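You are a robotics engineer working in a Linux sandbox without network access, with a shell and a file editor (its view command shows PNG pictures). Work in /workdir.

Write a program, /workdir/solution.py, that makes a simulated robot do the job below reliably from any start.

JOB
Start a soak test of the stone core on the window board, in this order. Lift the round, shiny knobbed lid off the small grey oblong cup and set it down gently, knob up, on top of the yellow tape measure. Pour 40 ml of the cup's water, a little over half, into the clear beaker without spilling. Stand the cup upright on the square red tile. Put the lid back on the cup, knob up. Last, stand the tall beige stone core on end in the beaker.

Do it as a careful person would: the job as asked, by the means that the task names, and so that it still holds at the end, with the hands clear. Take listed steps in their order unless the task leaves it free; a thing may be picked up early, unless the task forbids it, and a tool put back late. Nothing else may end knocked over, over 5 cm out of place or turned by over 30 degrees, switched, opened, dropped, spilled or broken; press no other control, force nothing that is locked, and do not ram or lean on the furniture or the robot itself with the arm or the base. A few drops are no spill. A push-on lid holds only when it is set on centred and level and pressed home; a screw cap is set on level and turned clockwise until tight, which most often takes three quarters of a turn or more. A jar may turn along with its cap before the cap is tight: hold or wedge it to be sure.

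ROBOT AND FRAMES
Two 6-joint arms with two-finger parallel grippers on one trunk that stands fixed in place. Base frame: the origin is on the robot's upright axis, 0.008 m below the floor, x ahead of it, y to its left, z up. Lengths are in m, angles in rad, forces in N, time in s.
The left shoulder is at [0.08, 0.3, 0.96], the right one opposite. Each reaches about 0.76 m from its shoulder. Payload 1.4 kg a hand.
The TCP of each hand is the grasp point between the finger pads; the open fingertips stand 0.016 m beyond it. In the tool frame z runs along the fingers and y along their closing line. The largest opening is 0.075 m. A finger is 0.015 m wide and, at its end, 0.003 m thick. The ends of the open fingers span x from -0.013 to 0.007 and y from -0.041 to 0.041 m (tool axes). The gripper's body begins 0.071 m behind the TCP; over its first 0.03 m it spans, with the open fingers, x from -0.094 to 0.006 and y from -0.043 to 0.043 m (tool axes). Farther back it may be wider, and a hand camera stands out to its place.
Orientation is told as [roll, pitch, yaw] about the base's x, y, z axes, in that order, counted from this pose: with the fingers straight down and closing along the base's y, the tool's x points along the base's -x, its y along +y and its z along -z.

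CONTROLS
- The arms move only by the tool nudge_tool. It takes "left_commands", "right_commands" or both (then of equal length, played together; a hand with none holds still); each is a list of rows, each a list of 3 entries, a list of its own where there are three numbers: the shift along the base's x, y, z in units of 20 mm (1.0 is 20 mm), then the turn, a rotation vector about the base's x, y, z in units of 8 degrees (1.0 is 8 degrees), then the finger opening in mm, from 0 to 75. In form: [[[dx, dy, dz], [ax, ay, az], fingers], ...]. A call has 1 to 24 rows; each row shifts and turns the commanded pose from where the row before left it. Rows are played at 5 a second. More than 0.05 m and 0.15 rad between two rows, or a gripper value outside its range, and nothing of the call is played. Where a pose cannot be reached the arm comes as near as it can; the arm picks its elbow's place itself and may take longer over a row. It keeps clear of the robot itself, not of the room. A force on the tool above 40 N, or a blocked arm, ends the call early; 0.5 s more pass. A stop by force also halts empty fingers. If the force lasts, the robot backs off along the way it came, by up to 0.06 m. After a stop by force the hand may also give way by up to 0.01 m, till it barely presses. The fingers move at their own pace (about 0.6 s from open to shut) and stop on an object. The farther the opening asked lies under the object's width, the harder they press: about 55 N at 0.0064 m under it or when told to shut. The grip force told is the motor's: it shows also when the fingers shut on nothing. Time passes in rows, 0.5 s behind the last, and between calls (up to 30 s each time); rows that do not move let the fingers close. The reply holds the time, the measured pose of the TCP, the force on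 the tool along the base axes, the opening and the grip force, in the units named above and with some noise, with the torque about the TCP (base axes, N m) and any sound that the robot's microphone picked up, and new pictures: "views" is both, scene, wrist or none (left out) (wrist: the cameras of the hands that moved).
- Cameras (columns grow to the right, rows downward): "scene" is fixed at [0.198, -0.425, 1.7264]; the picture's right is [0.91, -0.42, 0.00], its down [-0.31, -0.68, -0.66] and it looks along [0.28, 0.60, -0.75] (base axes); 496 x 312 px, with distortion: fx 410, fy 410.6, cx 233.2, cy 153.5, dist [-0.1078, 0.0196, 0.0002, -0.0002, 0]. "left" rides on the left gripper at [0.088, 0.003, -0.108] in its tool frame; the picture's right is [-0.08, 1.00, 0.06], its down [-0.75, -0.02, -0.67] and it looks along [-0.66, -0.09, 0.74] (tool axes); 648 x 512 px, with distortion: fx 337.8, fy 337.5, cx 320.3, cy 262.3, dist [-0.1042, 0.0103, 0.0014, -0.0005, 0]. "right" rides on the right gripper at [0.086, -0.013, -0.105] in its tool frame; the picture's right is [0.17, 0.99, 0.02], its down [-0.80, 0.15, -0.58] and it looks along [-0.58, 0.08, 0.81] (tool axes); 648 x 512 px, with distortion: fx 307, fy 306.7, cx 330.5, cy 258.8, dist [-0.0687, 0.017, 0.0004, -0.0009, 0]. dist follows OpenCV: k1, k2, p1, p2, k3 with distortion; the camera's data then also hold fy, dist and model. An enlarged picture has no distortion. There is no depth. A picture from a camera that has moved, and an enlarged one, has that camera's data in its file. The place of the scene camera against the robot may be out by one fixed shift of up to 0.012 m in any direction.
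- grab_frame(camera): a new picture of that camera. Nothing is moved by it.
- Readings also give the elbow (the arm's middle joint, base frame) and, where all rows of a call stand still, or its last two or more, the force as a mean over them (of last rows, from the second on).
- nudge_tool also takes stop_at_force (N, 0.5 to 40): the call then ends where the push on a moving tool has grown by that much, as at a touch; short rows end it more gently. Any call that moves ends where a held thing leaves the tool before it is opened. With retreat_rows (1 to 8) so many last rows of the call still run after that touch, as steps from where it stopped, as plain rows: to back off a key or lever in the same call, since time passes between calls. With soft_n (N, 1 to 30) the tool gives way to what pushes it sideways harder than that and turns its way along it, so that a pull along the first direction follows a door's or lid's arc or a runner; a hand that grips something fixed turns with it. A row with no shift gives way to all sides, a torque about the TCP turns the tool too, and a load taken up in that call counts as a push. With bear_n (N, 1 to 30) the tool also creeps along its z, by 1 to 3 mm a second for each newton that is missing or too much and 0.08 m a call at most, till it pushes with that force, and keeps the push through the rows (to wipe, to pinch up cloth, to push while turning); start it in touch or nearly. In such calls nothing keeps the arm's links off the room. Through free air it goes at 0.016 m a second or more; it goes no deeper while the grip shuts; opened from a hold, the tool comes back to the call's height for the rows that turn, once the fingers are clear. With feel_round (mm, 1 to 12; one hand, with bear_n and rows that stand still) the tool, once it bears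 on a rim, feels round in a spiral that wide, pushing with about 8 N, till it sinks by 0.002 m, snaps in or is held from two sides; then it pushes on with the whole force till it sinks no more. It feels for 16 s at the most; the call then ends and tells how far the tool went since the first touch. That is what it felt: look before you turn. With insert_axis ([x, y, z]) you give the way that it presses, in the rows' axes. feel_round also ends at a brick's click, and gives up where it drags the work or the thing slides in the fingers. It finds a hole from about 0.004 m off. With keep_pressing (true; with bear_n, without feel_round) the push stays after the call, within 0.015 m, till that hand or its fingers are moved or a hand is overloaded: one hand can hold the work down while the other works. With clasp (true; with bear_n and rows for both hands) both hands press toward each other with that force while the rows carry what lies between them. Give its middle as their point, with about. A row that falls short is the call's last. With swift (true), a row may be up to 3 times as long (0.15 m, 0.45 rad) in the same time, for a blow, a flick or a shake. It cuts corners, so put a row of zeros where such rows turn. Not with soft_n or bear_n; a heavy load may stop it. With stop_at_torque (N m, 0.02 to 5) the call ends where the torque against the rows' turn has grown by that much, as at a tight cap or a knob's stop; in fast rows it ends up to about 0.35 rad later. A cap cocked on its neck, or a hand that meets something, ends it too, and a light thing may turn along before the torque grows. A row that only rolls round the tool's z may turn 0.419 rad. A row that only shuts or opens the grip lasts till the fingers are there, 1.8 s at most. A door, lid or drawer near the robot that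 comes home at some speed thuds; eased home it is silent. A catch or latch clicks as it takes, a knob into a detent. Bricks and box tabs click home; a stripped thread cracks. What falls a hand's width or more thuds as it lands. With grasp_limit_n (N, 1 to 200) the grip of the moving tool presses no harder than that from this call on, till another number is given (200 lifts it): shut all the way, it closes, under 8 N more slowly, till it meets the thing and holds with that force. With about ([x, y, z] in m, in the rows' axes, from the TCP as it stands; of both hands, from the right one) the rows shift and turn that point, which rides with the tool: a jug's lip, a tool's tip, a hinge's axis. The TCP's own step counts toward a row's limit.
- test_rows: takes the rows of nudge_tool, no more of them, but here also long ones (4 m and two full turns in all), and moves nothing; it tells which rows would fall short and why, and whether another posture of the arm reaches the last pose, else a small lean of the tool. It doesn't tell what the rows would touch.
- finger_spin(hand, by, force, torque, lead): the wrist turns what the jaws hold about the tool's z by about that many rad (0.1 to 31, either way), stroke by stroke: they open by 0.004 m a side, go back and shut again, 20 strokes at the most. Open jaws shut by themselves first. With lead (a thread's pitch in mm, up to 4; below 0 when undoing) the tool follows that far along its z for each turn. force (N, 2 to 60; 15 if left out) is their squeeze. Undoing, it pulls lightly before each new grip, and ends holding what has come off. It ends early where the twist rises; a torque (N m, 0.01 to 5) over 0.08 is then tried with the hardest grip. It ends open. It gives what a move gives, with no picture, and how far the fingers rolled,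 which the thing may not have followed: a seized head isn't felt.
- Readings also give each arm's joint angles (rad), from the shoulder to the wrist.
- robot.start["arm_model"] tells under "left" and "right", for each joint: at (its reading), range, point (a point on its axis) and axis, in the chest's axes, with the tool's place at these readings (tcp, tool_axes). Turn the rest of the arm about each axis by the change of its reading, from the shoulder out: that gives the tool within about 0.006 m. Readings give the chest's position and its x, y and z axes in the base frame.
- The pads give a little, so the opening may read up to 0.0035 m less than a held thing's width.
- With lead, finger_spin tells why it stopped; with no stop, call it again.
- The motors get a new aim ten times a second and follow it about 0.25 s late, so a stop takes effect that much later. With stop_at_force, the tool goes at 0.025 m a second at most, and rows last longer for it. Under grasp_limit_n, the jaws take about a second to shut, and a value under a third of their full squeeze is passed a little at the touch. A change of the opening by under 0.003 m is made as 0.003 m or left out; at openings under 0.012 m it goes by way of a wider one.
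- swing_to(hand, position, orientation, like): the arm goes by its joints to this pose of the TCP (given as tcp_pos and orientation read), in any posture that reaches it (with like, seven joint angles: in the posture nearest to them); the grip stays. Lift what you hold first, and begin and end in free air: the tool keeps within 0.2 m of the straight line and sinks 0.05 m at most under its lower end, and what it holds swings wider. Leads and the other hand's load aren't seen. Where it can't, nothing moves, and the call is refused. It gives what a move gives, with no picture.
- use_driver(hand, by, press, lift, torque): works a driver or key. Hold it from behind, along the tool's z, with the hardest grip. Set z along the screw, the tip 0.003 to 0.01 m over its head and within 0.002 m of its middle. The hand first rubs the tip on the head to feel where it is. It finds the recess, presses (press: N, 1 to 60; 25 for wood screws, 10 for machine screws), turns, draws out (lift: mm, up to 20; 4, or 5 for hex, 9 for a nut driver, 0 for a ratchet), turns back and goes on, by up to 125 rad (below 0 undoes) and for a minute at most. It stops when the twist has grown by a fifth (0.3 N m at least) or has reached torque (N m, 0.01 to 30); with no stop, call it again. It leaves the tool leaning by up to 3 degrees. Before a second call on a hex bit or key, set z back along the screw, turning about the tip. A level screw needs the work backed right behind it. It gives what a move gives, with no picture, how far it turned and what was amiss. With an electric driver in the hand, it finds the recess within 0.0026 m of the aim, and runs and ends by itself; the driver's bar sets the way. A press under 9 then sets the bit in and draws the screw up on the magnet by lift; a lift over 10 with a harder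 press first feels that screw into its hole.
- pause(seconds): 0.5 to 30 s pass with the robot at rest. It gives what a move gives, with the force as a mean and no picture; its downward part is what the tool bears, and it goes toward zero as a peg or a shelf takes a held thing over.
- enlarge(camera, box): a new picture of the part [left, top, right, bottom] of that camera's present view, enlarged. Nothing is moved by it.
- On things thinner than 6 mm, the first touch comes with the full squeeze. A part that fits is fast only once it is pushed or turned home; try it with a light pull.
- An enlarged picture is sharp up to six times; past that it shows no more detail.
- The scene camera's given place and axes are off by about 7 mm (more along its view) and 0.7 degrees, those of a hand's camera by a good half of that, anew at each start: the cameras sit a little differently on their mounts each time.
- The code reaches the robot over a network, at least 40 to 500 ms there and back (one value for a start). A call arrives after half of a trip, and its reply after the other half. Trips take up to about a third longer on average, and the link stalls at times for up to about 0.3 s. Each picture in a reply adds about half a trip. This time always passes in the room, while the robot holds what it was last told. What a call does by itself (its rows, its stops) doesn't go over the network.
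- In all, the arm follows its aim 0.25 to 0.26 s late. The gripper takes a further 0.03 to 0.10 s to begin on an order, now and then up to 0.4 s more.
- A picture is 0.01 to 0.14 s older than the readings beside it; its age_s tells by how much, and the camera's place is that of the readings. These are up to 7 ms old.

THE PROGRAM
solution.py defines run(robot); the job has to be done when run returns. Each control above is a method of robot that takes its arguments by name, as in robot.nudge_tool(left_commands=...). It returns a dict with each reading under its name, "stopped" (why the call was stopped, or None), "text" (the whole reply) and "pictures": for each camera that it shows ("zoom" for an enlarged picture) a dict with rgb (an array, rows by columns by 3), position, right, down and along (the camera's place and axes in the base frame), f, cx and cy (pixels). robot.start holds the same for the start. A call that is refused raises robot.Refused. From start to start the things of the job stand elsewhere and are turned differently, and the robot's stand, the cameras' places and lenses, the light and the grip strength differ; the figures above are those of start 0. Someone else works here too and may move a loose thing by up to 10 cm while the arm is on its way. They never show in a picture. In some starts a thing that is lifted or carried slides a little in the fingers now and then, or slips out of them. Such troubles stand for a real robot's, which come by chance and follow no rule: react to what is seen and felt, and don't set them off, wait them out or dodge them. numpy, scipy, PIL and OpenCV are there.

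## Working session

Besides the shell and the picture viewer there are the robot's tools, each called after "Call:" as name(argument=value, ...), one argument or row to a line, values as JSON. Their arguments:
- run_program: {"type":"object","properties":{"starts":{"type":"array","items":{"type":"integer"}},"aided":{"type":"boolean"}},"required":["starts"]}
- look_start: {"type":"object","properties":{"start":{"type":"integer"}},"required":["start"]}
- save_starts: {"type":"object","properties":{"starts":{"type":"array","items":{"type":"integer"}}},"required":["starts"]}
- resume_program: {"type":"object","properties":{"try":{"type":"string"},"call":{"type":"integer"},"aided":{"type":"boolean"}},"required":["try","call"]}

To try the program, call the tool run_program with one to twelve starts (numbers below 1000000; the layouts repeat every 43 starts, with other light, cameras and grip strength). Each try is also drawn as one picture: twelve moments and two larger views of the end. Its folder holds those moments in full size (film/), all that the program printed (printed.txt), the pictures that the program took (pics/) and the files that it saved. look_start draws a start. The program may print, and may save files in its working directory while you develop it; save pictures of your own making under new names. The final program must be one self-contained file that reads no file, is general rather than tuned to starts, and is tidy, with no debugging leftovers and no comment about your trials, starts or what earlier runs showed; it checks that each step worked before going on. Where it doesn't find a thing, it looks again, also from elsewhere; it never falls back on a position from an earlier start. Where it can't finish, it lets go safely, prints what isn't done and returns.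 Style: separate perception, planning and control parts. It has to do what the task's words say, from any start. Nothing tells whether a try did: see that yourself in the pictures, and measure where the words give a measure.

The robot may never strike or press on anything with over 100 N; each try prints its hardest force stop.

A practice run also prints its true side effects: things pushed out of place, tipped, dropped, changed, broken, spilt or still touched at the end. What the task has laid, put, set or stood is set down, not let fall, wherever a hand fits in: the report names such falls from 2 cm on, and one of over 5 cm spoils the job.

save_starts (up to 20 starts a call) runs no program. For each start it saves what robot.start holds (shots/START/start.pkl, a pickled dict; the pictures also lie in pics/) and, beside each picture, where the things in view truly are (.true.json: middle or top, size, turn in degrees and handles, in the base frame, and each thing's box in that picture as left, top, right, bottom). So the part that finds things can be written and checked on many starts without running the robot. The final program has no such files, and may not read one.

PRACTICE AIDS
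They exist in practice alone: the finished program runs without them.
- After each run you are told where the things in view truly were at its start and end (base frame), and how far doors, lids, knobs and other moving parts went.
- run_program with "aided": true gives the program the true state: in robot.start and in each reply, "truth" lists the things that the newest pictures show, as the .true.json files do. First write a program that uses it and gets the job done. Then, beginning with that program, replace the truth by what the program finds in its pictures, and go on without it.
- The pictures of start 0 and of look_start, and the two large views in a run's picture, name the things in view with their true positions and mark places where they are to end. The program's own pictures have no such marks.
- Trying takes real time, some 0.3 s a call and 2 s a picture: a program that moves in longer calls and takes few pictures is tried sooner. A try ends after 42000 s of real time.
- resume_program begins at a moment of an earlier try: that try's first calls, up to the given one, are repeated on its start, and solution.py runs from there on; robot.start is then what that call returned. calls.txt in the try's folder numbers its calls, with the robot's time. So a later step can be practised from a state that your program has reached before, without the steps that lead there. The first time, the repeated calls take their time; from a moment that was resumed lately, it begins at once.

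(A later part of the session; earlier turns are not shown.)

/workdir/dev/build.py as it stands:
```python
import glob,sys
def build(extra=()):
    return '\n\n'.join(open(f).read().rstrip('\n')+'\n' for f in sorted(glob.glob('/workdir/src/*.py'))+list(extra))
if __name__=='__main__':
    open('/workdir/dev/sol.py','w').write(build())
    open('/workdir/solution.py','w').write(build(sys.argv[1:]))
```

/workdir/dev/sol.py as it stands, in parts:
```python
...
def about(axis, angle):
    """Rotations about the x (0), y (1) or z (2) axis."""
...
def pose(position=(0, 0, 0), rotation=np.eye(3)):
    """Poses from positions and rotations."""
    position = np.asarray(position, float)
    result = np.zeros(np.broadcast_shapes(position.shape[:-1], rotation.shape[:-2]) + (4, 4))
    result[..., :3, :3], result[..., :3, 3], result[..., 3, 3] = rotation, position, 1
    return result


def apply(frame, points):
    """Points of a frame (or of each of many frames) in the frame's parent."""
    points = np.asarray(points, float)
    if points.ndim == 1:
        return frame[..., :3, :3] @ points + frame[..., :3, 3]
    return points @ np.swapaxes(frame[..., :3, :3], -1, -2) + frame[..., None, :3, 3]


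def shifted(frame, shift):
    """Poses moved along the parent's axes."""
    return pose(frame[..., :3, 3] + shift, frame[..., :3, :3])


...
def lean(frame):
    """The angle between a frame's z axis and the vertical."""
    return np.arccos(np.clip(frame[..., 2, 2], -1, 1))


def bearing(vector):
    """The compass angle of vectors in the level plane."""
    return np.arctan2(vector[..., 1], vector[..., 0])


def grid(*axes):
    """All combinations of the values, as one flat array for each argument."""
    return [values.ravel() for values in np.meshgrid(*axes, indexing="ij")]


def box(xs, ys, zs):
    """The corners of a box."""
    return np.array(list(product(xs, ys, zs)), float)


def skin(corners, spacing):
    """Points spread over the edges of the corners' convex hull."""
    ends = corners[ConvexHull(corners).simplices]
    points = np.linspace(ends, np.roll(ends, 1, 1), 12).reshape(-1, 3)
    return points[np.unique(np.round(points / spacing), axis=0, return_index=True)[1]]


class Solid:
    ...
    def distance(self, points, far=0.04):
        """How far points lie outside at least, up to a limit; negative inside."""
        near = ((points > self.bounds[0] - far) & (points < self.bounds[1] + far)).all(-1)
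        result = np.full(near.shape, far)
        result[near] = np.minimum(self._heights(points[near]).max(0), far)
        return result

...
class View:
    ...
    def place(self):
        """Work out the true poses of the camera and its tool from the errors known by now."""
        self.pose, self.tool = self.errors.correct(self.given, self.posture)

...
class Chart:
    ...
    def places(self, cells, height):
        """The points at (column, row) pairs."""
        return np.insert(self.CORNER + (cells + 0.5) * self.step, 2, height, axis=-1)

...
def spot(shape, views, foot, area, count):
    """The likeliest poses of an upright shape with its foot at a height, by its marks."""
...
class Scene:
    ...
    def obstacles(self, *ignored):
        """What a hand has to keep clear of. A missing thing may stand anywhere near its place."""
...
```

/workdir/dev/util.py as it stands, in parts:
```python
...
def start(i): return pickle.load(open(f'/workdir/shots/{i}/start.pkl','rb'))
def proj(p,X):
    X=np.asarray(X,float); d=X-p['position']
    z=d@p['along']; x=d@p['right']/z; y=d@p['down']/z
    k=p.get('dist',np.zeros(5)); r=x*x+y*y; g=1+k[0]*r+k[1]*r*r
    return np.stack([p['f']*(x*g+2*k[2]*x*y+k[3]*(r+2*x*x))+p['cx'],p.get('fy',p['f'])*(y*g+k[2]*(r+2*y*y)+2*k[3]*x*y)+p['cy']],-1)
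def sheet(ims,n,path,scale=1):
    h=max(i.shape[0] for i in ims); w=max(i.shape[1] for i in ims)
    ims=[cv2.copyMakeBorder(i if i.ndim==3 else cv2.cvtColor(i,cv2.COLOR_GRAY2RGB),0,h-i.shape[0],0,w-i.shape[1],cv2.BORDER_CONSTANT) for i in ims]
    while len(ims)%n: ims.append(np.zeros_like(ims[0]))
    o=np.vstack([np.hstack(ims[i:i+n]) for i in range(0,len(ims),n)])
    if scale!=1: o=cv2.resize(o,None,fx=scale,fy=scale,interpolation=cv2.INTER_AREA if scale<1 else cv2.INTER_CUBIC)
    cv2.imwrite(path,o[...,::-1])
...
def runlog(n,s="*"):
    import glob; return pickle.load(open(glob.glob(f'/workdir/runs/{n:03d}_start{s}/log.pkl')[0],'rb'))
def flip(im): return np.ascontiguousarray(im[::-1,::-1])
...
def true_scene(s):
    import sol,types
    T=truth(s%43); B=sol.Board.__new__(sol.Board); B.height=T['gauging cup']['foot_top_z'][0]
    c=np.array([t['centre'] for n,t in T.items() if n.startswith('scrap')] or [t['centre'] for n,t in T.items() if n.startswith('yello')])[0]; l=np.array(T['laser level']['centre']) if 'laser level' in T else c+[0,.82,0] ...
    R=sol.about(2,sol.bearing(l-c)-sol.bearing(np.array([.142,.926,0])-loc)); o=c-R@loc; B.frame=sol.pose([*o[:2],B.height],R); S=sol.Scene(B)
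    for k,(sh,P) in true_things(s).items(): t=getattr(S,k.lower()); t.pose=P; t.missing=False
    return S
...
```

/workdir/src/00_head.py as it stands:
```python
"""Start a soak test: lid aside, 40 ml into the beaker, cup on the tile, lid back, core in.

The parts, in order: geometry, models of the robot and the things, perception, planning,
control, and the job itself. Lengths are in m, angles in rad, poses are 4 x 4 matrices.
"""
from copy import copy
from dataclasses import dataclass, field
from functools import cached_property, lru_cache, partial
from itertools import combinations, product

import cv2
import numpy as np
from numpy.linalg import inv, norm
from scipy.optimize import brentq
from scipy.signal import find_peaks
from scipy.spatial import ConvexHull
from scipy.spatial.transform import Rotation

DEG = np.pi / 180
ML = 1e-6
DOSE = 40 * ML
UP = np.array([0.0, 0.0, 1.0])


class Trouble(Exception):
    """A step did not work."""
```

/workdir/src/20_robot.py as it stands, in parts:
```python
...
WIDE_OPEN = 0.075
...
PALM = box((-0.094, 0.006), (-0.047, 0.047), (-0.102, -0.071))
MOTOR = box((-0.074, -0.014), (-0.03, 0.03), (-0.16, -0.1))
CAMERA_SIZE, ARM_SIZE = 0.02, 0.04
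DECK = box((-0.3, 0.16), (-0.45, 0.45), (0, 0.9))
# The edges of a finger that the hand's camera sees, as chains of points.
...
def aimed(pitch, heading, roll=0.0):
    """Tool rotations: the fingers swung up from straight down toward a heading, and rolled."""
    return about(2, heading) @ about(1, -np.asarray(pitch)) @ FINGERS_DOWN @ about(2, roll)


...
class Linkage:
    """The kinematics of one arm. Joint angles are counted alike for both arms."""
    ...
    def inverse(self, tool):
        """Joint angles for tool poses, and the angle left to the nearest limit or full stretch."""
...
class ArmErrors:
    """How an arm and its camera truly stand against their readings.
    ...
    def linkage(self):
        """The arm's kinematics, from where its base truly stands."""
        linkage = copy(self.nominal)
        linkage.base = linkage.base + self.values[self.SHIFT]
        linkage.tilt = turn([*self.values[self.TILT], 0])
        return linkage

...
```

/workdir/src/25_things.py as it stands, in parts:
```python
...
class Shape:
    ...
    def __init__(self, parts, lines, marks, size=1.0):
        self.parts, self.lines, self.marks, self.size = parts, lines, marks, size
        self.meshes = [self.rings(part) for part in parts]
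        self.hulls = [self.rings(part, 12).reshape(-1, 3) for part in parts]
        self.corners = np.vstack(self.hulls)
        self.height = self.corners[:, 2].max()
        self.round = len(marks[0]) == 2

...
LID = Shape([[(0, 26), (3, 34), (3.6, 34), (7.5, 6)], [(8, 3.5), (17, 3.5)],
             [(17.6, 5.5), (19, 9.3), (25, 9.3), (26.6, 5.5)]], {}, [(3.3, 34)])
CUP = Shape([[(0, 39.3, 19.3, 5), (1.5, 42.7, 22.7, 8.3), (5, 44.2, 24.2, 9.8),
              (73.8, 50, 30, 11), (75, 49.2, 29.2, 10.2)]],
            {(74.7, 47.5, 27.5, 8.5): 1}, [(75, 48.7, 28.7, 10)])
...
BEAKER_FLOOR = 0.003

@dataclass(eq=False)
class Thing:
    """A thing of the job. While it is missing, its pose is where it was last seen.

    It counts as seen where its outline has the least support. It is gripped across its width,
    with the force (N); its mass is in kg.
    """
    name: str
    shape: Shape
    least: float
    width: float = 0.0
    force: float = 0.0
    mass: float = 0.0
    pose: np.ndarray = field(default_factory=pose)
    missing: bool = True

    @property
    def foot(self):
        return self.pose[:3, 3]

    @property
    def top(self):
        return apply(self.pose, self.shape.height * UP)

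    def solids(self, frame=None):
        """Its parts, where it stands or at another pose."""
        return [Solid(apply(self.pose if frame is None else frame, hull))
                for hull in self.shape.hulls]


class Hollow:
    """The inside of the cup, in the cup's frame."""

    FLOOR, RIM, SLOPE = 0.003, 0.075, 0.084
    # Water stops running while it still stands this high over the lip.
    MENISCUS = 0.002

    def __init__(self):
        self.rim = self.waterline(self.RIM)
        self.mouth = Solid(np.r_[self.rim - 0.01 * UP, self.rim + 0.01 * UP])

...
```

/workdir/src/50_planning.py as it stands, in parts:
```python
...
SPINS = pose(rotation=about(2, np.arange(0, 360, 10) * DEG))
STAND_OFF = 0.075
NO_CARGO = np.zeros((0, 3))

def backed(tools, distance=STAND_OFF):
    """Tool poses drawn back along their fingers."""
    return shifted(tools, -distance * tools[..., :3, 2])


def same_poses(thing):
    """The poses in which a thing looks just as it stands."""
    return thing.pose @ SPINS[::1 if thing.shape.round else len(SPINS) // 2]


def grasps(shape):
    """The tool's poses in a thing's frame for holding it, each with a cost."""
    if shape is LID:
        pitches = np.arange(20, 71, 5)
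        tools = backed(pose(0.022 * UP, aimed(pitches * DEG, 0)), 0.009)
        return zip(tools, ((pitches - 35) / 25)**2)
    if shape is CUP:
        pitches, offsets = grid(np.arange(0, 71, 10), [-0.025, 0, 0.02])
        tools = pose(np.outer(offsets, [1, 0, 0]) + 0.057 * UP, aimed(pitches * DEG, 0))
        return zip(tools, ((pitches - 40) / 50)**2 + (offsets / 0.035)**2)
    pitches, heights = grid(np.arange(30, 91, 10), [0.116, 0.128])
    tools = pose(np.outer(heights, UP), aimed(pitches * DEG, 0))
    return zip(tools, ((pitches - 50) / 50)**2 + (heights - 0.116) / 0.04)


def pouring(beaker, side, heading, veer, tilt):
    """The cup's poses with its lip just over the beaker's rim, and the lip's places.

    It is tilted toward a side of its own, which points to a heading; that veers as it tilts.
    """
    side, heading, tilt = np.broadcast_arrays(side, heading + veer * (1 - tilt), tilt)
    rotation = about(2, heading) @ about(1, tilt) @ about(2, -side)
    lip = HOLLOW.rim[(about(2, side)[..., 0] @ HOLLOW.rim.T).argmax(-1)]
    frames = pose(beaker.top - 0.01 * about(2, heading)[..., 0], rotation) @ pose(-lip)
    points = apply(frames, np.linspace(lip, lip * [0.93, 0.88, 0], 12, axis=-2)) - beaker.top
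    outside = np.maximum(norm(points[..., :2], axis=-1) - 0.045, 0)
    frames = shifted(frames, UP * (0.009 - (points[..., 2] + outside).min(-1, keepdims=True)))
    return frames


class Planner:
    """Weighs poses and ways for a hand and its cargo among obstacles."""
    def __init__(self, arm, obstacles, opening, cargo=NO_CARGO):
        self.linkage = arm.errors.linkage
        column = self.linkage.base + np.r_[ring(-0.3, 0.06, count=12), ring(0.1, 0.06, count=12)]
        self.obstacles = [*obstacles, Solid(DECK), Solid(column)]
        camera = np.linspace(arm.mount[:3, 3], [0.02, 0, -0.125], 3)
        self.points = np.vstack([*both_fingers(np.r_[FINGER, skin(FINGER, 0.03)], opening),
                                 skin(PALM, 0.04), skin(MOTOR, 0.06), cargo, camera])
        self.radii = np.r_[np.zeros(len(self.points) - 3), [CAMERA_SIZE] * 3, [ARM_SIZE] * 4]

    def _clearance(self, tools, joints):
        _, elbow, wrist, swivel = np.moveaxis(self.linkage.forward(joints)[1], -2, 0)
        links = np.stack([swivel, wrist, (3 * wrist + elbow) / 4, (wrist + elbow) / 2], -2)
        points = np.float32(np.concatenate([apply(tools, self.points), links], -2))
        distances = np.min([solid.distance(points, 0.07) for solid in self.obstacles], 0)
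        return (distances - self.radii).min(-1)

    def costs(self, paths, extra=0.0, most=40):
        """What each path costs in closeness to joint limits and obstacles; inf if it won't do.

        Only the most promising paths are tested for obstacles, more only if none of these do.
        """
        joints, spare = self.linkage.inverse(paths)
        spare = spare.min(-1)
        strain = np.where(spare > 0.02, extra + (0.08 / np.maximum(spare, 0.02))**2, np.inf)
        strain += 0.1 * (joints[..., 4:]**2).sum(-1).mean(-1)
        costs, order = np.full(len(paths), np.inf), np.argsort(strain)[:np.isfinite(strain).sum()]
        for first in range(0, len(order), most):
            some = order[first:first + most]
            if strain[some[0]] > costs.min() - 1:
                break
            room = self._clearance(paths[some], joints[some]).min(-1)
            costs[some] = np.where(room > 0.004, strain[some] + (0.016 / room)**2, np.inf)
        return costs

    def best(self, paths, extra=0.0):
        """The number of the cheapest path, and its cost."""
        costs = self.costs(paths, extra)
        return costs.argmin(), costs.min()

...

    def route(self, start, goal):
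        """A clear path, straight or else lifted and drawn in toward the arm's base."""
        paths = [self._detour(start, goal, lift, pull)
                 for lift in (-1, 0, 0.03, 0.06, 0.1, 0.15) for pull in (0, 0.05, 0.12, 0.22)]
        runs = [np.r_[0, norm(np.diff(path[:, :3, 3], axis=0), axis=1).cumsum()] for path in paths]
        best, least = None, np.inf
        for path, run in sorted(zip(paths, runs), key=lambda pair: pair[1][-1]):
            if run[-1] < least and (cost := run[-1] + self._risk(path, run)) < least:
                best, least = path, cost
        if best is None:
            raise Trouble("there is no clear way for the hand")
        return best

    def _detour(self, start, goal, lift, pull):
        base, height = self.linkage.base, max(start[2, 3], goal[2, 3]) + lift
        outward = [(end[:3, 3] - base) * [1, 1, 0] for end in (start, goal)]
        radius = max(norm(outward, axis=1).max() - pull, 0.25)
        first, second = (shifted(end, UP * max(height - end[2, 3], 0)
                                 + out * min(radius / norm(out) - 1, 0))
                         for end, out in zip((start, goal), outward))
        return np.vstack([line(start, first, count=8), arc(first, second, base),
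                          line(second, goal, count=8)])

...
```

View /workdir/tmp/a.png

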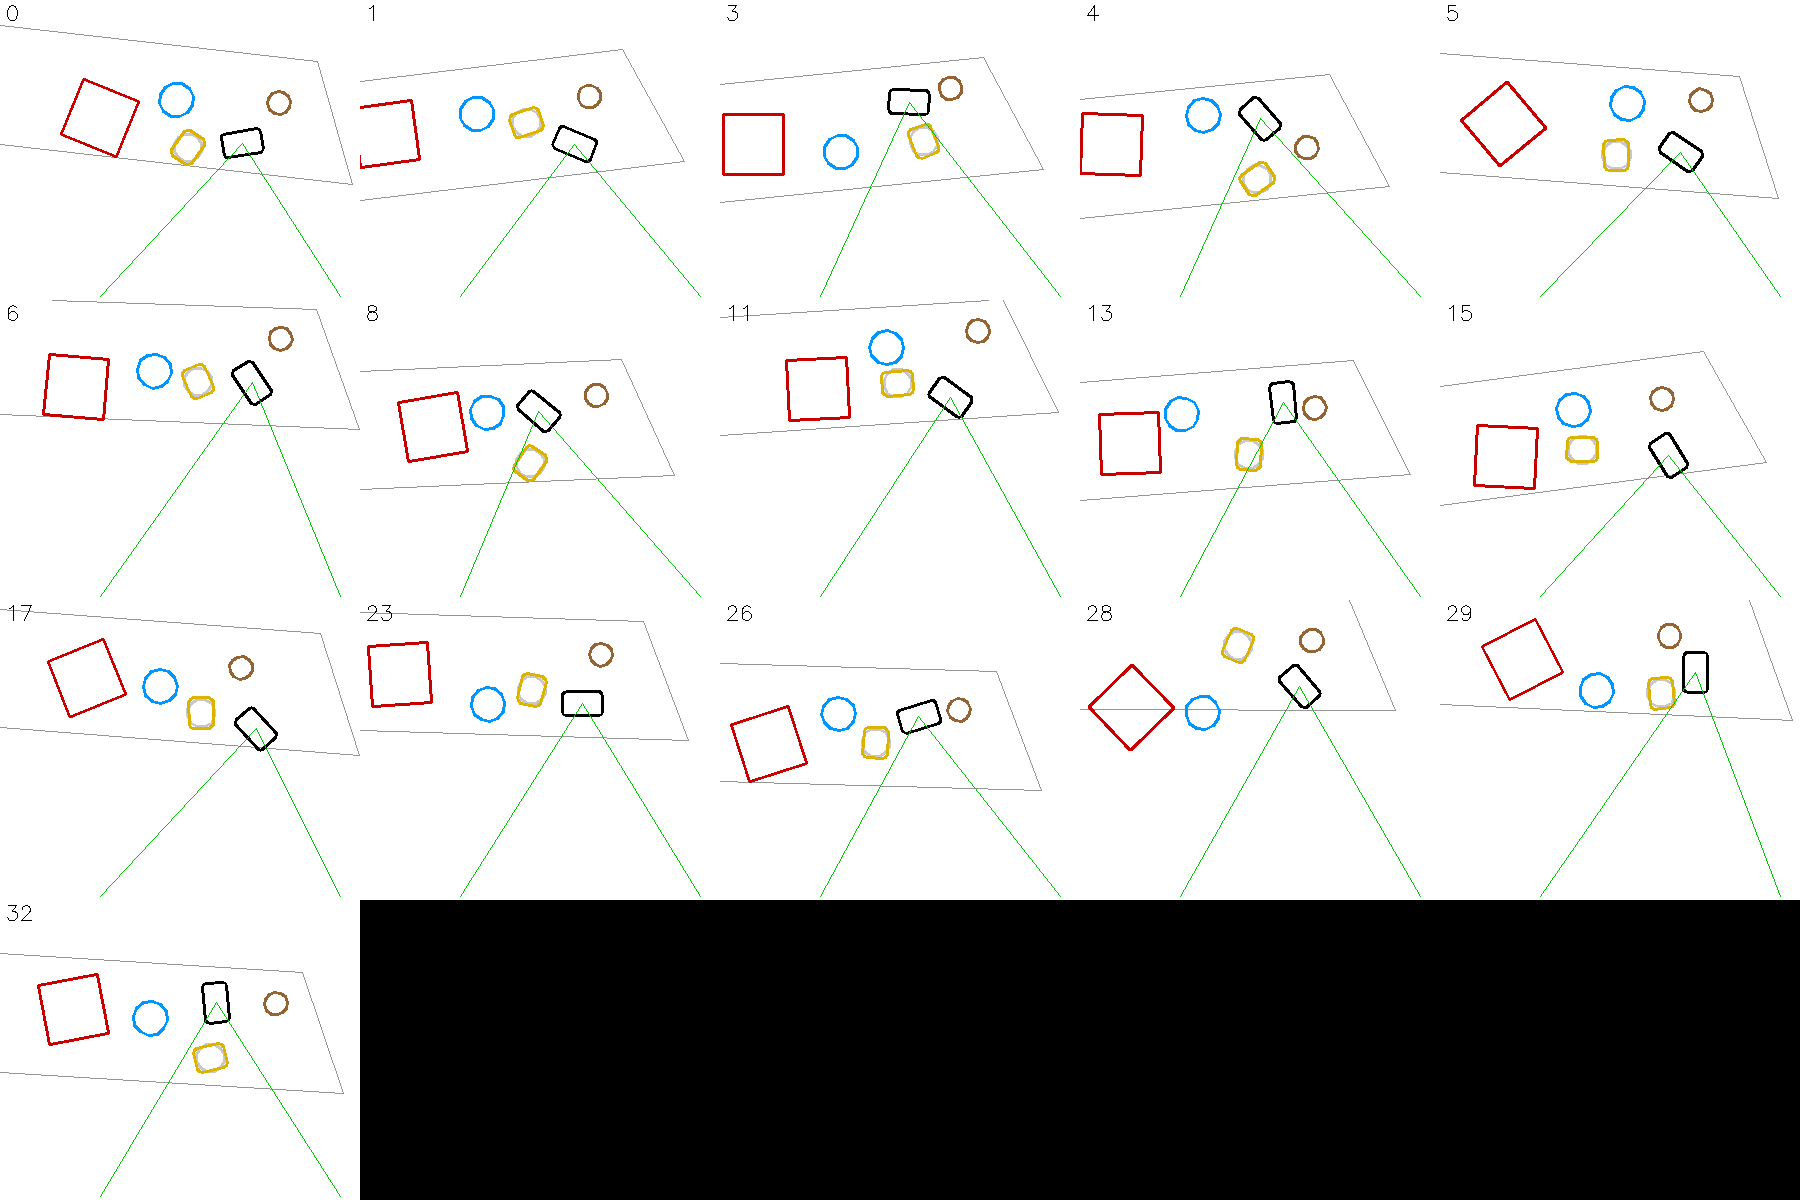

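```bash
cd /workdir
python3 - <<'E'
p='src/50_planning.py'; s=open(p).read()
a=s.index('def same_poses'); b=s.index('def pouring')
s=s[:a]+'''def same_poses(thing):
    """The poses in which a thing looks just as it stands."""
    return thing.pose @ SPINS[::1 if thing.shape.round else len(SPINS) // 2]


def grasps(shape):
    """The tool's poses in a thing's frame for holding it, and their costs."""
    if shape is LID:
        pitch = np.arange(20, 66, 5)
        return backed(pose(0.022 * UP, aimed(pitch * DEG, 0)), 0.009), ((pitch - 35) / 20)**2
    if shape is CUP:
        pitch, offset, height = grid(np.arange(0, 71, 10), [-0.022, 0, 0.018], [0.056, 0.064])
        return (pose(np.c_[offset, 0 * offset, height], aimed(pitch * DEG, 0)),
                ((pitch - 40) / 50)**2 + (offset / 0.035)**2 + (height - 0.056) / 0.02)
    pitch, height = grid(np.arange(30, 91, 10), [0.116, 0.128])
    return (pose(np.outer(height, UP), aimed(pitch * DEG, 0)),
            ((pitch - 50) / 50)**2 + (height - 0.116) / 0.04)


'''+s[b:]
s=s.replace('''"""The cup's poses with its lip just over the beaker's rim, and the lip's places.''','''"""The cup's poses with its lip over the beaker, as low as the beaker's rim lets it be.''')
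s=s.replace('''    frames = shifted(frames, UP * (0.009 - (points[..., 2] + outside).min(-1, keepdims=True)))
    return frames
''','''    return shifted(frames, UP * (0.011 - (points[..., 2] + outside).min(-1, keepdims=True)))


@dataclass
class Hold:
    """A thing's pose, the tool's pose in the thing's frame, and what that choice costs."""
    frame: np.ndarray
    grasp: np.ndarray
    cost: float
''')
s=s.replace('''        distances = np.min([solid.distance(points, 0.07) for solid in self.obstacles], 0)
        return (distances - self.radii).min(-1)
''','''        return np.stack([(solid.distance(points, 0.08) - self.radii).min(-1)
                         for solid in self.obstacles], -1)
''')
s=s.replace('''            if strain[some[0]] > costs.min() - 1:
                break
            room = self._clearance(paths[some], joints[some]).min(-1)
            costs[some] = np.where(room > 0.004, strain[some] + (0.016 / room)**2, np.inf)
''','''            if strain[some[0]] > costs.min() - 0.5 * first / most:
                break
            room = self._clearance(paths[some], joints[some]).min(-2)
            crowding = ((0.016 / room)**2 - 0.16).sum(-1)
            costs[some] = np.where(room.min(-1) > 0.004, strain[some] + crowding, np.inf)
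''').replace("most=40","most=12")
a=s.index('    def best('); b=s.index('    def route(')
s=s[:a]+'''    def hold(self, frames, choices, extra, rise):
        """The best of a thing's poses and of its grasps, for taking it up or setting it down."""
        tools = (frames[:, None] @ choices).reshape(-1, 4, 4)
        stations = [backed(tools), backed(tools, STAND_OFF / 2), tools, shifted(tools, UP * rise)]
        costs = self.costs(np.stack(stations, 1), np.tile(extra, len(frames)))
        frame, grasp = divmod(costs.argmin(), len(choices))
        return Hold(frames[frame], choices[grasp], costs.min())

    def pour(self, beaker, grasp):
        """The side, heading and veer for pouring with a grasp, and the cost."""
        ways = np.column_stack(grid(np.array([-58, -45, -32, 32, 45, 58]) * DEG,
                                    np.arange(0, 360, 20) * DEG, [-0.7, 0, 0.7]))
        frames = pouring(beaker, *ways.T[..., None], np.array([0, 30, 50, 69]) * DEG)
        costs = self.costs(frames @ grasp, abs(abs(ways[:, 0]) - 45 * DEG))
        return ways[costs.argmin()], costs.min()

'''+s[b:]
s=s.replace("- pull, 0.25)","- pull, 0.21)").replace("(0, 0.05, 0.12, 0.22)]","(0, 0.05, 0.12, 0.22, 1)]")
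s+='''

@dataclass
class Place:
    """Where a thing is to stand: on a base, or without one at a spot of the board."""
    base: Thing = None
    spot: np.ndarray = None
    inside: bool = False

    @property
    def point(self):
        if self.base is None:
            return self.spot[:3, 3]
        return self.base.foot + BEAKER_FLOOR * UP if self.inside else self.base.top

    @property
    def rise(self):
        """How high over it a thing has to arrive."""
        return 0.11 if self.inside else 0.035

    def frames(self, thing):
        """The poses that a thing may have there."""
        if self.base is None:
            return same_poses(replace(thing, pose=self.spot))
        return pose(self.point) @ SPINS


@dataclass
class Move:
    """An arm takes a thing with a hold, to bring it to a place."""
    arm: object
    thing: Thing
    hold: Hold
    place: Place
    cost: float


class Tactics:
    """Chooses the arm and the grasp for a task, and a move that makes way for it if need be."""

    SECOND_ARM, DETOUR = 1.0, 2.0

    def __init__(self, scene, arms):
        self.scene, self.arms = scene, arms

    def next_move(self, thing, place, pour=False):
        """The move that brings a thing to a place, or the one that has to come before it."""
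        uses = {arm: self._uses(arm, thing, place, pour) + k * self.SECOND_ARM
                for k, arm in enumerate(self.arms)}

        def direct(uses=uses):
            holds = {arm: self._taking(arm, thing, uses[arm]) for arm in self.arms}
            arm = min(holds, key=lambda arm: holds[arm].cost)
            return Move(arm, thing, holds[arm], place, holds[arm].cost)

        ideal = min(costs.min() for costs in uses.values())
        moves = [direct()]
        if moves[0].cost > ideal + 1.5 * self.DETOUR:
            moves += self._detours(thing, lambda: direct().cost)
        if min(move.cost for move in moves) > ideal + 3 * self.DETOUR and thing is not self.scene.core:
            later = dict.fromkeys(self.arms, grasps(thing.shape)[1] + ideal + 1.5 * self.DETOUR)
            moves += self._detours(self.scene.core, lambda: min(direct().cost, direct(later).cost))
        best = min(moves, key=lambda move: move.cost)
        if np.isinf(best.cost):
            raise Trouble(f"no hand can bring the {thing.name} to its place")
        return best

    def _planner(self, arm, thing, cargo=NO_CARGO):
        return Planner(arm, self.scene.obstacles(thing), thing.opening, cargo)

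    def _taking(self, arm, thing, extra):
        return self._planner(arm, thing).hold(same_poses(thing), grasps(thing.shape)[0], extra, 0.06)

    def _each_grasp(self, arm, thing, frames, rise):
        planner = self._planner(arm, thing)
        return [planner.hold(frames, grasp[None], [cost], rise)
                for grasp, cost in zip(*grasps(thing.shape))]

    def _uses(self, arm, thing, place, pour):
        """What each grasp costs once the thing is in the hand."""
        holds = self._each_grasp(arm, thing, place.frames(thing), place.rise)
        for hold in holds:
            if pour and np.isfinite(hold.cost):
                planner = self._planner(arm, thing, apply(inv(hold.grasp), thing.shape.skin))
                hold.cost += planner.pour(self.scene.beaker, hold.grasp)[1]
        return np.array([hold.cost for hold in holds])

    def _detours(self, thing, afterwards):
        """Moves of a thing to free spots, each with the cost of what follows."""
        moves, home, choices = [], thing.pose, grasps(thing.shape)[0]
        takes = {arm: self._each_grasp(arm, thing, same_poses(thing), 0.06) for arm in self.arms}
        planners = {arm: self._planner(arm, thing) for arm in self.arms}
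        for thing.pose, crowding in self._free_spots(thing):
            later = self.DETOUR + crowding + afterwards()
            for arm, holds in takes.items():
                put = planners[arm].hold(same_poses(thing), choices, [h.cost for h in holds], 0.06)
                hold = next(h for h in holds if np.array_equal(h.grasp, put.grasp))
                moves.append(Move(arm, thing, hold, Place(spot=thing.pose), put.cost + later))
        thing.pose = home
        return moves

    def _free_spots(self, thing):
        """Poses on the bare board between the job's things, and how crowded each one is."""
        board = self.scene.board
        ends = [apply(inv(board.frame), each.foot)[1] for each in self.scene.things]
        points = apply(board.frame, np.column_stack(
            grid(np.arange(0.07, 0.24, 0.02), np.arange(min(ends) + 0.05, max(ends), 0.02), 0)))
        radius = norm(thing.shape.corners[:, :2], axis=1).max()
        room = np.min([solid.distance(points + 0.015 * UP, 0.12)
                       for solid in self.scene.obstacles(thing)[1:]], 0) - radius
        chosen = []
        for k in np.argsort(-room + 0.05 * norm(points - thing.foot, axis=1)):
            if room[k] > 0.015 and all(norm(points[k] - points[j]) > 0.05 for j in chosen):
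                chosen.append(k)
        between = np.mean([arm.errors.linkage.base for arm in self.arms], 0)
        return [(pose(points[k], about(2, bearing(points[k] - between) + yaw)), (0.02 / room[k])**2)
                for k in chosen[:14] for yaw in ([0] if thing.shape.round else [-0.6, 0, 0.6])]
'''
open(p,'w').write(s)
p='src/25_things.py'; s=open(p).read()
s=s.replace('''        self.height = self.corners[:, 2].max()
''','''        self.skin = skin(self.corners, 0.03)
        self.height = self.corners[:, 2].max()
''').replace('''    def solids(self, frame=None):''','''    @property
    def opening(self):
        """How wide the fingers open around it."""
        return min(self.width + 0.022, WIDE_OPEN)

    def solids(self, frame=None):''')
open(p,'w').write(s)
E
sed -i 's/import dataclass, field/import dataclass, field, replace/' src/00_head.py; python3 dev/build.py dev/ex6.py
cat > tmp/p3.py <<'E'
import sys,time; sys.path.insert(0,'/workdir/dev')
from util import *; from sol import *
def pit(g): return int(round(180-lean(g)/DEG))
for s in range(int(sys.argv[1]),33,2):
    S=true_scene(s); A=[arm(s,'left'),arm(s,'right')]; T=Tactics(S,A); o=[]
    for th,pl in ((S.lid,Place(S.tape)),(S.cup,Place(S.tile)),(S.lid,Place(S.cup)),(S.core,Place(S.beaker,inside=True))):
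        t=time.process_time()
        for _ in range(4):
            try: m=T.next_move(th,pl,th is S.cup)
            except Trouble: o.append('FAIL'); th.pose=pose(pl.point); break
            o.append('%s%s %d° %.1f'%(m.arm.side[0].upper(),'' if m.place is pl else '>'+m.thing.name,pit(m.hold.grasp),m.cost))
            m.thing.pose=T._planner(m.arm,m.thing).hold(m.place.frames(m.thing),m.hold.grasp[None],[0],.04).frame
            if m.place is pl: break
        o.append('(%.0fs) |'%(time.process_time()-t))
    print(s,*o,flush=True)
E
(OMP_NUM_THREADS=1 python3 tmp/p3.py 0 > tmp/o1 &  OMP_NUM_THREADS=1 python3 tmp/p3.py 1 > tmp/o2; wait); sort -n tmp/o1 tmp/o2
```

```text
0 L 40° 3.3 (0s) | R>cup 30° 6.1 L 50° 2.4 (1s) | L 30° 3.1 (0s) | L 70° 0.8 (0s) |
1 L 35° 3.2 (0s) | R>cup 50° 5.0 L 50° 2.4 (1s) | L 30° 3.2 (0s) | L 60° 0.6 (0s) |
2 L 30° 3.1 (0s) | L 30° 4.1 (1s) | L 30° 3.2 (0s) | L 60° 0.6 (0s) |
3 L 40° 3.4 (0s) | FAIL (1s) | L 35° 3.2 (0s) | L 60° 0.8 (0s) |
4 L 35° 3.2 (0s) | L>core 50° 4.7 L 50° 2.7 (2s) | L 30° 3.1 (0s) | L 50° 0.6 (0s) |
5 L 35° 3.2 (0s) | R>cup 40° 4.6 L 50° 2.3 (1s) | L 30° 3.1 (0s) | L 70° 0.8 (0s) |
6 L 60° 4.9 (0s) | R>cup 50° 5.2 L 60° 2.9 (1s) | L 45° 3.8 (0s) | R>core 70° 3.0 L 70° 0.7 (0s) |
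7 L 40° 3.3 (0s) | L 30° 2.9 (1s) | L 30° 3.1 (0s) | L 60° 0.6 (0s) |
8 L 35° 3.2 (0s) | R>cup 50° 5.8 L 50° 2.6 (1s) | L 30° 3.1 (0s) | L 60° 0.6 (0s) |
9 L 35° 3.3 (0s) | L 50° 2.6 (1s) | L 30° 3.1 (0s) | L 80° 1.6 (0s) |
10 L 35° 3.2 (0s) | L 50° 2.5 (1s) | L 30° 3.1 (0s) | L 60° 0.6 (0s) |
11 L 50° 3.9 (0s) | R>cup 50° 5.7 L 60° 3.4 (1s) | L 45° 3.8 (0s) | R>core 80° 3.7 L 80° 1.1 (0s) |
12 L 50° 3.8 (0s) | L 60° 3.0 (0s) | L 40° 3.4 (0s) | L 80° 1.3 (0s) |
13 L 45° 3.8 (0s) | L>core 50° 4.7 L 50° 3.2 (2s) | L 30° 3.2 (0s) | L 60° 0.6 (0s) |
14 L 35° 3.2 (0s) | L 30° 5.0 (1s) | L 30° 3.1 (0s) | L 60° 0.6 (0s) |
15 L 35° 3.2 (0s) | R>cup 40° 4.7 L 50° 2.4 (2s) | L 30° 3.1 (0s) | L 60° 0.6 (0s) |
16 L 35° 3.2 (0s) | L 50° 2.5 (1s) | L 30° 3.1 (0s) | L 60° 0.6 (0s) |
17 L 45° 3.6 (0s) | R>core 70° 8.0 R>core 70° 7.9 R>core 70° 7.9 R>core 70° 7.9 (3s) | L 45° 3.6 (0s) | L 70° 1.6 (0s) |
18 L 30° 3.1 (0s) | L 40° 2.3 (1s) | L 30° 3.1 (0s) | L 70° 0.7 (0s) |
19 L 35° 3.2 (0s) | L 50° 2.2 (1s) | L 30° 3.1 (0s) | L 60° 0.6 (0s) |
20 L 30° 3.4 (0s) | L 50° 2.4 (1s) | L 30° 3.4 (0s) | L 60° 0.7 (0s) |
21 L 30° 3.2 (0s) | L 50° 2.4 (1s) | L 30° 3.2 (0s) | L 60° 0.7 (0s) |
22 L 40° 3.5 (0s) | L 50° 2.4 (1s) | L 35° 3.3 (0s) | L 70° 0.9 (0s) |
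23 L 45° 3.8 (0s) | R>cup 60° 9.1 L 50° 2.3 (1s) | L 45° 3.8 (0s) | L 80° 0.9 (0s) |
24 L 35° 3.4 (0s) | L 40° 2.5 (1s) | L 35° 3.4 (0s) | L 70° 0.7 (0s) |
25 L 30° 3.1 (0s) | R>cup 40° 4.6 L 50° 2.3 (1s) | L 30° 3.1 (0s) | L 60° 0.6 (0s) |
26 L 40° 3.3 (0s) | L 30° 6.9 (1s) | L 30° 3.1 (0s) | L 60° 0.6 (0s) |
27 L 35° 3.2 (0s) | L 20° 4.5 (1s) | L 30° 3.1 (0s) | L 70° 0.7 (0s) |
28 L 55° 4.7 (0s) | R>cup 60° 5.4 L 50° 2.3 (1s) | L 60° 4.8 (0s) | L 90° 1.4 (0s) |
29 R 50° 5.1 (0s) | L 70° 8.6 (1s) | L 50° 3.9 (0s) | R 80° 2.5 (0s) |
30 L 30° 3.1 (0s) | L 20° 3.6 (1s) | L 30° 3.1 (0s) | L 60° 0.6 (0s) |
31 L 40° 3.6 (0s) | L 50° 3.3 (1s) | L 35° 3.3 (0s) | L 60° 0.6 (0s) |
32 L 45° 3.6 (0s) | R>cup 40° 13.1 L 40° 2.7 (2s) | L 35° 3.2 (0s) | L 70° 0.8 (0s) |
```

```bash
cd /workdir && cat > tmp/d10.py <<'E'
import sys,time; sys.path.insert(0,'/workdir/dev')
from util import *; from sol import *
V,B=board(0); E=V[0].errors; ER=ArmErrors(Linkage(start(0),'right')); L=runlog(4); ims=[]
for i in (8,22,25,28):
    ims.append(flip(L[i]['pictures']['right']['rgb']))
for s in (0,5):
    st=start(s); p=st['pictures']['scene']; c=st['pictures']['left']['position']; u=proj(p,c); print(u,p['f']/norm(c-p['position']))
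    M=np.array([[5,0,320-5*u[0]],[0,5,256-5*u[1]]]); im=cv2.warpAffine(p['rgb'],M,(648,512),flags=cv2.INTER_CUBIC); cv2.circle(im,(320,256),int(5*.02*p['f']/norm(c-p['position'])),(0,255,0)); ims.append(im)
sheet(ims,3,'tmp/a.png',.7)
E
python3 tmp/d10.py
```

```text
[115.85580849 144.64980766] 397.5305267382236
[151.23618517 102.80351318] 413.62535999033196
```

View /workdir/tmp/a.png

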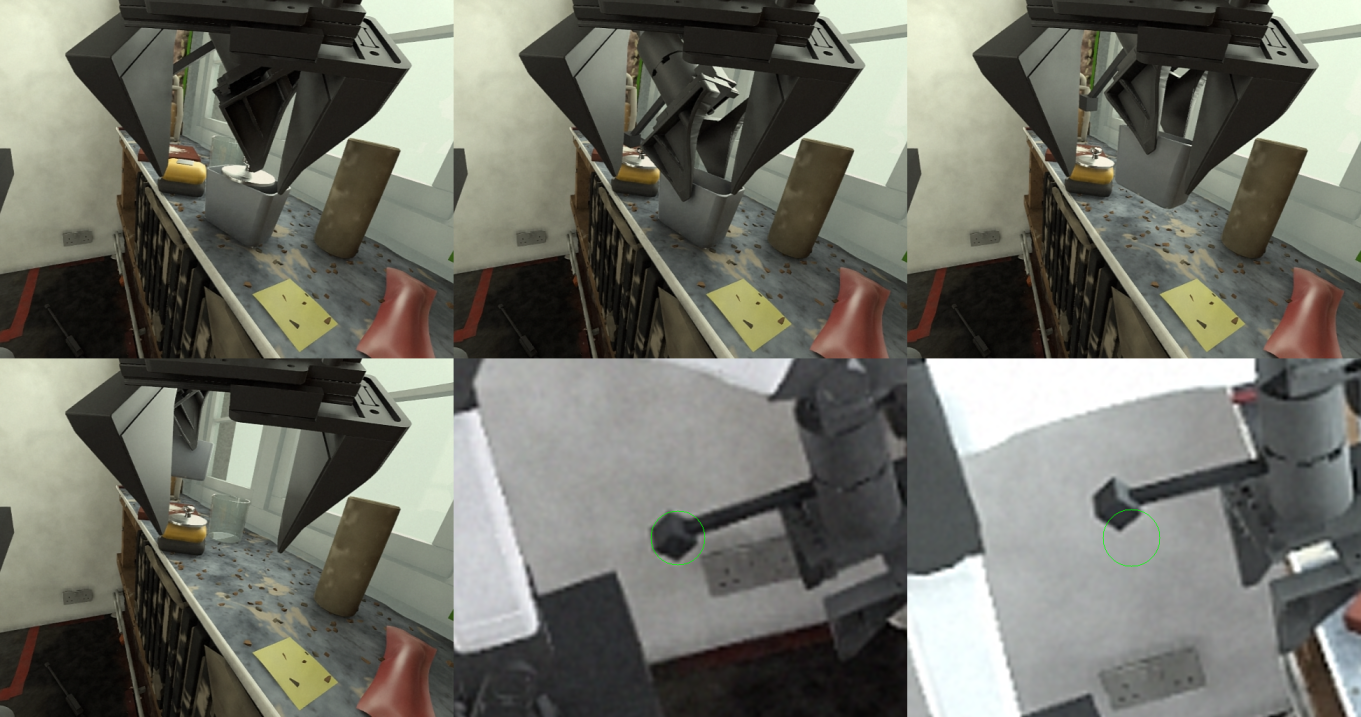

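```bash
cd /workdir && python3 - <<'E'
p='src/20_robot.py'; s=open(p).read()
s=s.replace("CAMERA_SIZE, ARM_SIZE = 0.02, 0.04\n","CAMERA = box((-0.014, 0, 0.014), (-0.014, 0.014), (-0.03, -0.015, 0))\nARM_RADIUS = 0.04\n")
open(p,'w').write(s)
p='src/50_planning.py'; s=open(p).read()
s=s.replace('''        camera = np.linspace(arm.mount[:3, 3], [0.02, 0, -0.125], 3)
''','''        stalk = np.linspace(arm.mount[:3, 3], MOTOR.mean(0), 5)
''').replace('''skin(PALM, 0.04), skin(MOTOR, 0.06), cargo, camera])
        self.radii = np.r_[np.zeros(len(self.points) - 3), [CAMERA_SIZE] * 3, [ARM_SIZE] * 4]''','''skin(PALM, 0.04), MOTOR, stalk, apply(arm.mount, CAMERA), cargo])
        self.radii = np.r_[np.zeros(len(self.points)), [ARM_RADIUS] * 4]''')
s=s.replace('''        radius = norm(thing.shape.corners''','''        points = np.r_[[thing.foot], points]
        radius = norm(thing.shape.corners''').replace("        chosen = []\n","        chosen = [] if thing.shape.round else [0]\n").replace("(0.02 / room[k])**2)","(0.02 / max(room[k], 0.005))**2)")
s=s.replace("np.arange(0, 71, 10), [-0.022","np.arange(-60, 71, 10), [-0.022")
open(p,'w').write(s)
E
python3 dev/build.py dev/ex6.py; (OMP_NUM_THREADS=1 python3 tmp/p3.py 0 > tmp/o1 &  OMP_NUM_THREADS=1 python3 tmp/p3.py 1 > tmp/o2; wait); sort -n tmp/o1 tmp/o2 | cut -d'|' -f1,2 | awk '{printf "%s;  ", $0} NR%2==0 {print ""}'
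cat > tmp/p4.py <<'E'
import sys,time; sys.path.insert(0,'/workdir/dev')
from util import *; from sol import *
np.set_printoptions(precision=2,suppress=True,linewidth=200)
s=int(sys.argv[1]); S=true_scene(s); S.lid.pose=pose(S.tape.top)
for side in ('left','right'):
    P=Planner(arm(s,side),S.obstacles(S.cup),.075); R=[]
    for f in same_poses(S.cup):
        for g in grasps(CUP)[0]:
            t=f@g; p=np.array([backed(t),t,shifted(t,.06*UP)]); j,sp=P.linkage.inverse(p); c=P._clearance(p,j)
            if sp[1]>.02: R.append((-np.sort(c[1])[:2].sum(),round(np.arctan2(g[0,2],-g[2,2])/DEG),g[[0,2],3]*1000,sp,np.int32(c[1]*1000),np.int32(c.min(1)*1000)))
    for r in sorted(R,key=lambda r:r[0])[:4]: print(side,*r[1:])
E
python3 tmp/p4.py 3
```

```text
0 L 40° 3.3 (0s) | L 30° 5.1 (1s) ;  1 L 35° 3.2 (0s) | R>cup 50° 5.1 L 60° 2.4 (2s) ;  
2 L 30° 3.1 (0s) | L 30° 3.6 (1s) ;  3 L 40° 3.4 (0s) | R>core 60° 17.7 R>core 60° 17.9 R>core 60° 17.9 R>core 60° 17.9 (5s) ;  
4 L 35° 3.2 (0s) | L>core 50° 4.7 L 50° 2.7 (3s) ;  5 L 35° 3.2 (0s) | R>cup 40° 4.6 L 50° 2.3 (2s) ;  
6 L 60° 4.9 (0s) | R>cup 50° 5.7 L 70° 3.2 (1s) ;  7 L 40° 3.3 (0s) | L 40° 2.5 (1s) ;  
8 L 35° 3.2 (0s) | R>cup 50° 5.7 L 50° 2.6 (2s) ;  9 L 35° 3.3 (0s) | L 50° 2.6 (1s) ;  
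10 L 35° 3.2 (0s) | L 50° 2.5 (1s) ;  11 L 50° 3.9 (0s) | R>cup 50° 5.9 L 60° 3.4 (1s) ;  
12 L 50° 3.8 (0s) | L 60° 2.9 (0s) ;  13 L 45° 3.8 (0s) | L>core 50° 4.7 L 50° 3.2 (3s) ;  
14 L 35° 3.2 (0s) | L 50° 5.0 (1s) ;  15 L 35° 3.2 (0s) | R>cup 40° 4.6 L 50° 2.3 (2s) ;  
16 L 35° 3.2 (0s) | L 50° 2.5 (1s) ;  17 L 45° 3.6 (0s) | R>cup 40° 4.8 L 60° 2.5 (1s) ;  
18 L 30° 3.1 (0s) | L 40° 2.3 (1s) ;  19 L 35° 3.2 (0s) | L 50° 2.2 (1s) ;  
20 L 30° 3.4 (0s) | L 50° 2.4 (1s) ;  21 L 30° 3.2 (0s) | L 50° 2.4 (1s) ;  
22 L 40° 3.5 (0s) | L 50° 2.4 (1s) ;  23 L 45° 3.8 (0s) | R>core 70° 23.7 R>core 70° 23.7 R>core 70° 23.7 R>core 70° 23.7 (4s) ;  
24 L 35° 3.4 (0s) | L 50° 2.5 (1s) ;  25 L 30° 3.1 (0s) | R>cup 50° 4.6 L 50° 2.3 (2s) ;  
26 L 40° 3.3 (0s) | L 30° 4.9 (1s) ;  27 L 35° 3.2 (0s) | L 30° 3.9 (1s) ;  
28 L 55° 4.7 (0s) | R>cup 60° 5.2 L 60° 2.3 (2s) ;  29 R 50° 5.1 (0s) | L 70° 7.3 (1s) ;  
30 L 30° 3.1 (0s) | L 30° 3.5 (1s) ;  31 L 40° 3.6 (0s) | L 50° 3.3 (1s) ;  
32 L 45° 3.6 (0s) | L 40° 7.9 (1s) ;  left 50 [-22.  64.] [-0.27  0.04 -0.28] [40 18 40 40 35 40 40 34 40 40 40 40 40] [10 18 18]
left 50 [-22.  56.] [-0.24  0.07 -0.25] [40 18 40 40 35 40 40 32 40 40 40 40 40] [10 18 18]
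left 50 [ 0. 64.] [-0.25  0.04 -0.27] [40 22 40 40 23 40 40 26 40 40 40 40 40] [13 22 22]
left 50 [ 0. 56.] [-0.22  0.07 -0.25] [40 22 40 40 23 40 40 23 40 40 40 40 40] [13 22 22]
right 60 [18. 64.] [ 0.14  0.05 -0.23] [ 25  30  39  40  24  29  23  31 -11  40  40  40  40] [-14 -11 -11]
right 60 [ 0. 64.] [ 0.17  0.12 -0.18] [ 25  33  39  40  23  30  24  28 -15  40  40  40  40] [-25 -15   2]
right 60 [18. 56.] [ 0.16  0.08 -0.21] [ 17  30  39  40  16  29  23  24 -11  40  40  40  40] [-16 -11 -11]
right 60 [-22.  64.] [ 0.2   0.17 -0.02] [ 25  37  31  40  23  37  32  22 -18  40  40  40  40] [-22 -18   8]
```

```bash
cd /workdir && python3 - <<'E'
p='src/50_planning.py'; s=open(p).read()
a=s.index('    def next_move('); b=s.index('    def _planner(')
s=s[:a]+'''    def next_move(self, thing, place, pour=False):
        """The move that brings a thing to a place, or the one that has to come before it."""
        core = self.scene.core
        uses = {arm: self._uses(arm, thing, place, pour) + k * self.SECOND_ARM
                for k, arm in enumerate(self.arms)}
        fair = min(costs.min() for costs in uses.values()) + self.DETOUR + 1
        best = self._first_move(thing, place, uses, fair)
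        if best.cost > fair + self.DETOUR and thing is not core:
            with core.supposed(pose()):
                freed = self._first_move(thing, place, uses, fair)

            def afterwards():
                hold = freed.hold
                again = self._planner(freed.arm, thing).hold(hold.frame[None], hold.grasp[None])
                return freed.cost + again.cost

            if freed.cost + self.DETOUR < best.cost:
                best = cheapest([best, *self._detours(core, afterwards)])
        if np.isinf(best.cost):
            raise Trouble(f"no hand can bring the {thing.name} to its place")
        return best

    def _first_move(self, thing, place, uses, fair):
        """The thing goes to its place at once if that costs little, else maybe by a free spot."""
        def direct():
            holds = {arm: self._planner(arm, thing).hold(same_poses(thing), choices, costs)
                     for arm, costs in uses.items()}
            return cheapest(Move(arm, thing, hold, place, hold.cost) for arm, hold in holds.items())

        choices = grasps(thing.shape)[0]
        move = direct()
        if move.cost < fair:
            return move
        return cheapest([move, *self._detours(thing, lambda: direct().cost)])

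'''+s[b:]
a=s.index('    def _taking('); b=s.index('    def _each_grasp(')
s=s[:a]+s[b:]
s=s.replace("def _each_grasp(self, arm, thing, frames, rise):","def _each_grasp(self, arm, thing, frames, rise=LIFT):")
s=s.replace("def hold(self, frames, choices, extra, rise):","def hold(self, frames, choices, extra=0.0, rise=LIFT):")
s=s.replace("grasp[None], [cost], rise)","grasp[None], cost, rise)")
s=s.replace("STAND_OFF = 0.075\n","STAND_OFF, LIFT = 0.07, 0.025\n").replace("0.11 if self.inside else 0.035","0.11 if self.inside else LIFT")
a=s.index('        moves, home, choices'); b=s.index('    def _free_spots')
s=s[:a]+'''        choices = grasps(thing.shape)[0]
        takes = {arm: self._each_grasp(arm, thing, same_poses(thing)) for arm in self.arms}
        planners = {arm: self._planner(arm, thing) for arm in self.arms}
        for frame, crowding in self._free_spots(thing):
            with thing.supposed(frame):
                place, later = Place(spot=frame), self.DETOUR + crowding + afterwards()
            for arm, holds in takes.items():
                put = planners[arm].hold(place.frames(thing), choices, [h.cost for h in holds])
                hold = next(h for h in holds if np.array_equal(h.grasp, put.grasp))
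                yield Move(arm, thing, hold, place, put.cost + later)

'''+s[b:]
s=s.replace('''def same_poses(''','''def cheapest(options):
    return min(options, key=lambda option: option.cost)


def same_poses(''')
open(p,'w').write(s)
p='src/25_things.py'; s=open(p).read()
s=s.replace('''    def solids(self, frame=None):''','''    @contextmanager
    def supposed(self, frame):
        """Let it stand elsewhere for a while, in thought."""
        self.pose, real = frame, self.pose
        try:
            yield
        finally:
            self.pose = real

    def solids(self, frame=None):''')
open(p,'w').write(s)
E
sed -i 's/^from copy import copy/from contextlib import contextmanager, suppress\nfrom copy import copy/' src/00_head.py
python3 dev/build.py dev/ex6.py; (OMP_NUM_THREADS=1 python3 tmp/p3.py 0 > tmp/o1 &  OMP_NUM_THREADS=1 python3 tmp/p3.py 1 > tmp/o2; wait); sort -n tmp/o1 tmp/o2 | cut -d'|' -f1,2 | grep -E '^(0|3|4|13|14|23|26|29|32) ' ; sed -i 's/.06\*UP/LIFT*UP/' tmp/p4.py; python3 tmp/p4.py 23
```

```text
0 L 35° 3.2 (0s) | L 30° 4.8 (1s) 
3 L 35° 3.3 (0s) | L>cup 50° 22.5 L 50° 7.5 (3s) 
4 L 30° 3.1 (0s) | L>core 50° 5.0 L 50° 2.7 (2s) 
13 L 45° 3.7 (0s) | L>core 50° 4.7 L 40° 3.1 (2s) 
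14 L 30° 3.2 (0s) | L 50° 5.0 (1s) 
23 L 40° 3.6 (0s) | R>cup 50° 14.2 L 50° 2.3 (1s) 
26 L 35° 3.2 (0s) | L 30° 4.1 (1s) 
29 R 45° 4.9 (0s) | L 70° 7.3 (1s) 
32 L 40° 3.4 (0s) | L 40° 7.6 (1s) 
left -30 [ 0. 56.] [-0.18  0.04 -0.07] [38 40 40 40 11 13  8 16 40 40 40 40 40] [40  8 19]
left -30 [18. 64.] [-0.18  0.06 -0.04] [40 40 40 40 12 10  1 21 40 40 40 40 40] [40  1 25]
left -40 [-22.  64.] [0.05 0.04 0.04] [40 40 40 40  2 16 10  9 40 33 40 40 40] [34  2 25]
left -40 [-22.  56.] [0.08 0.04 0.04] [38 40 40 40  3 16 10  2 40 32 40 40 40] [26  2 17]
right -30 [-22.  64.] [-0.18  0.03 -0.08] [40 40 39 40 40 40 40 40 34 40 40 40 40] [39 34 34]
right -30 [ 0. 64.] [-0.08  0.08  0.02] [40 40 39 40 40 40 40 40 32 40 40 40 40] [22 32 32]
right -30 [-22.  56.] [-0.14  0.03 -0.02] [38 40 39 40 40 40 40 40 34 40 40 40 40] [37 34 34]
right -40 [-22.  64.] [0.13 0.02 0.02] [40 40 39 40 40 40 40 40 31 40 40 40 40] [15 31 31]
```

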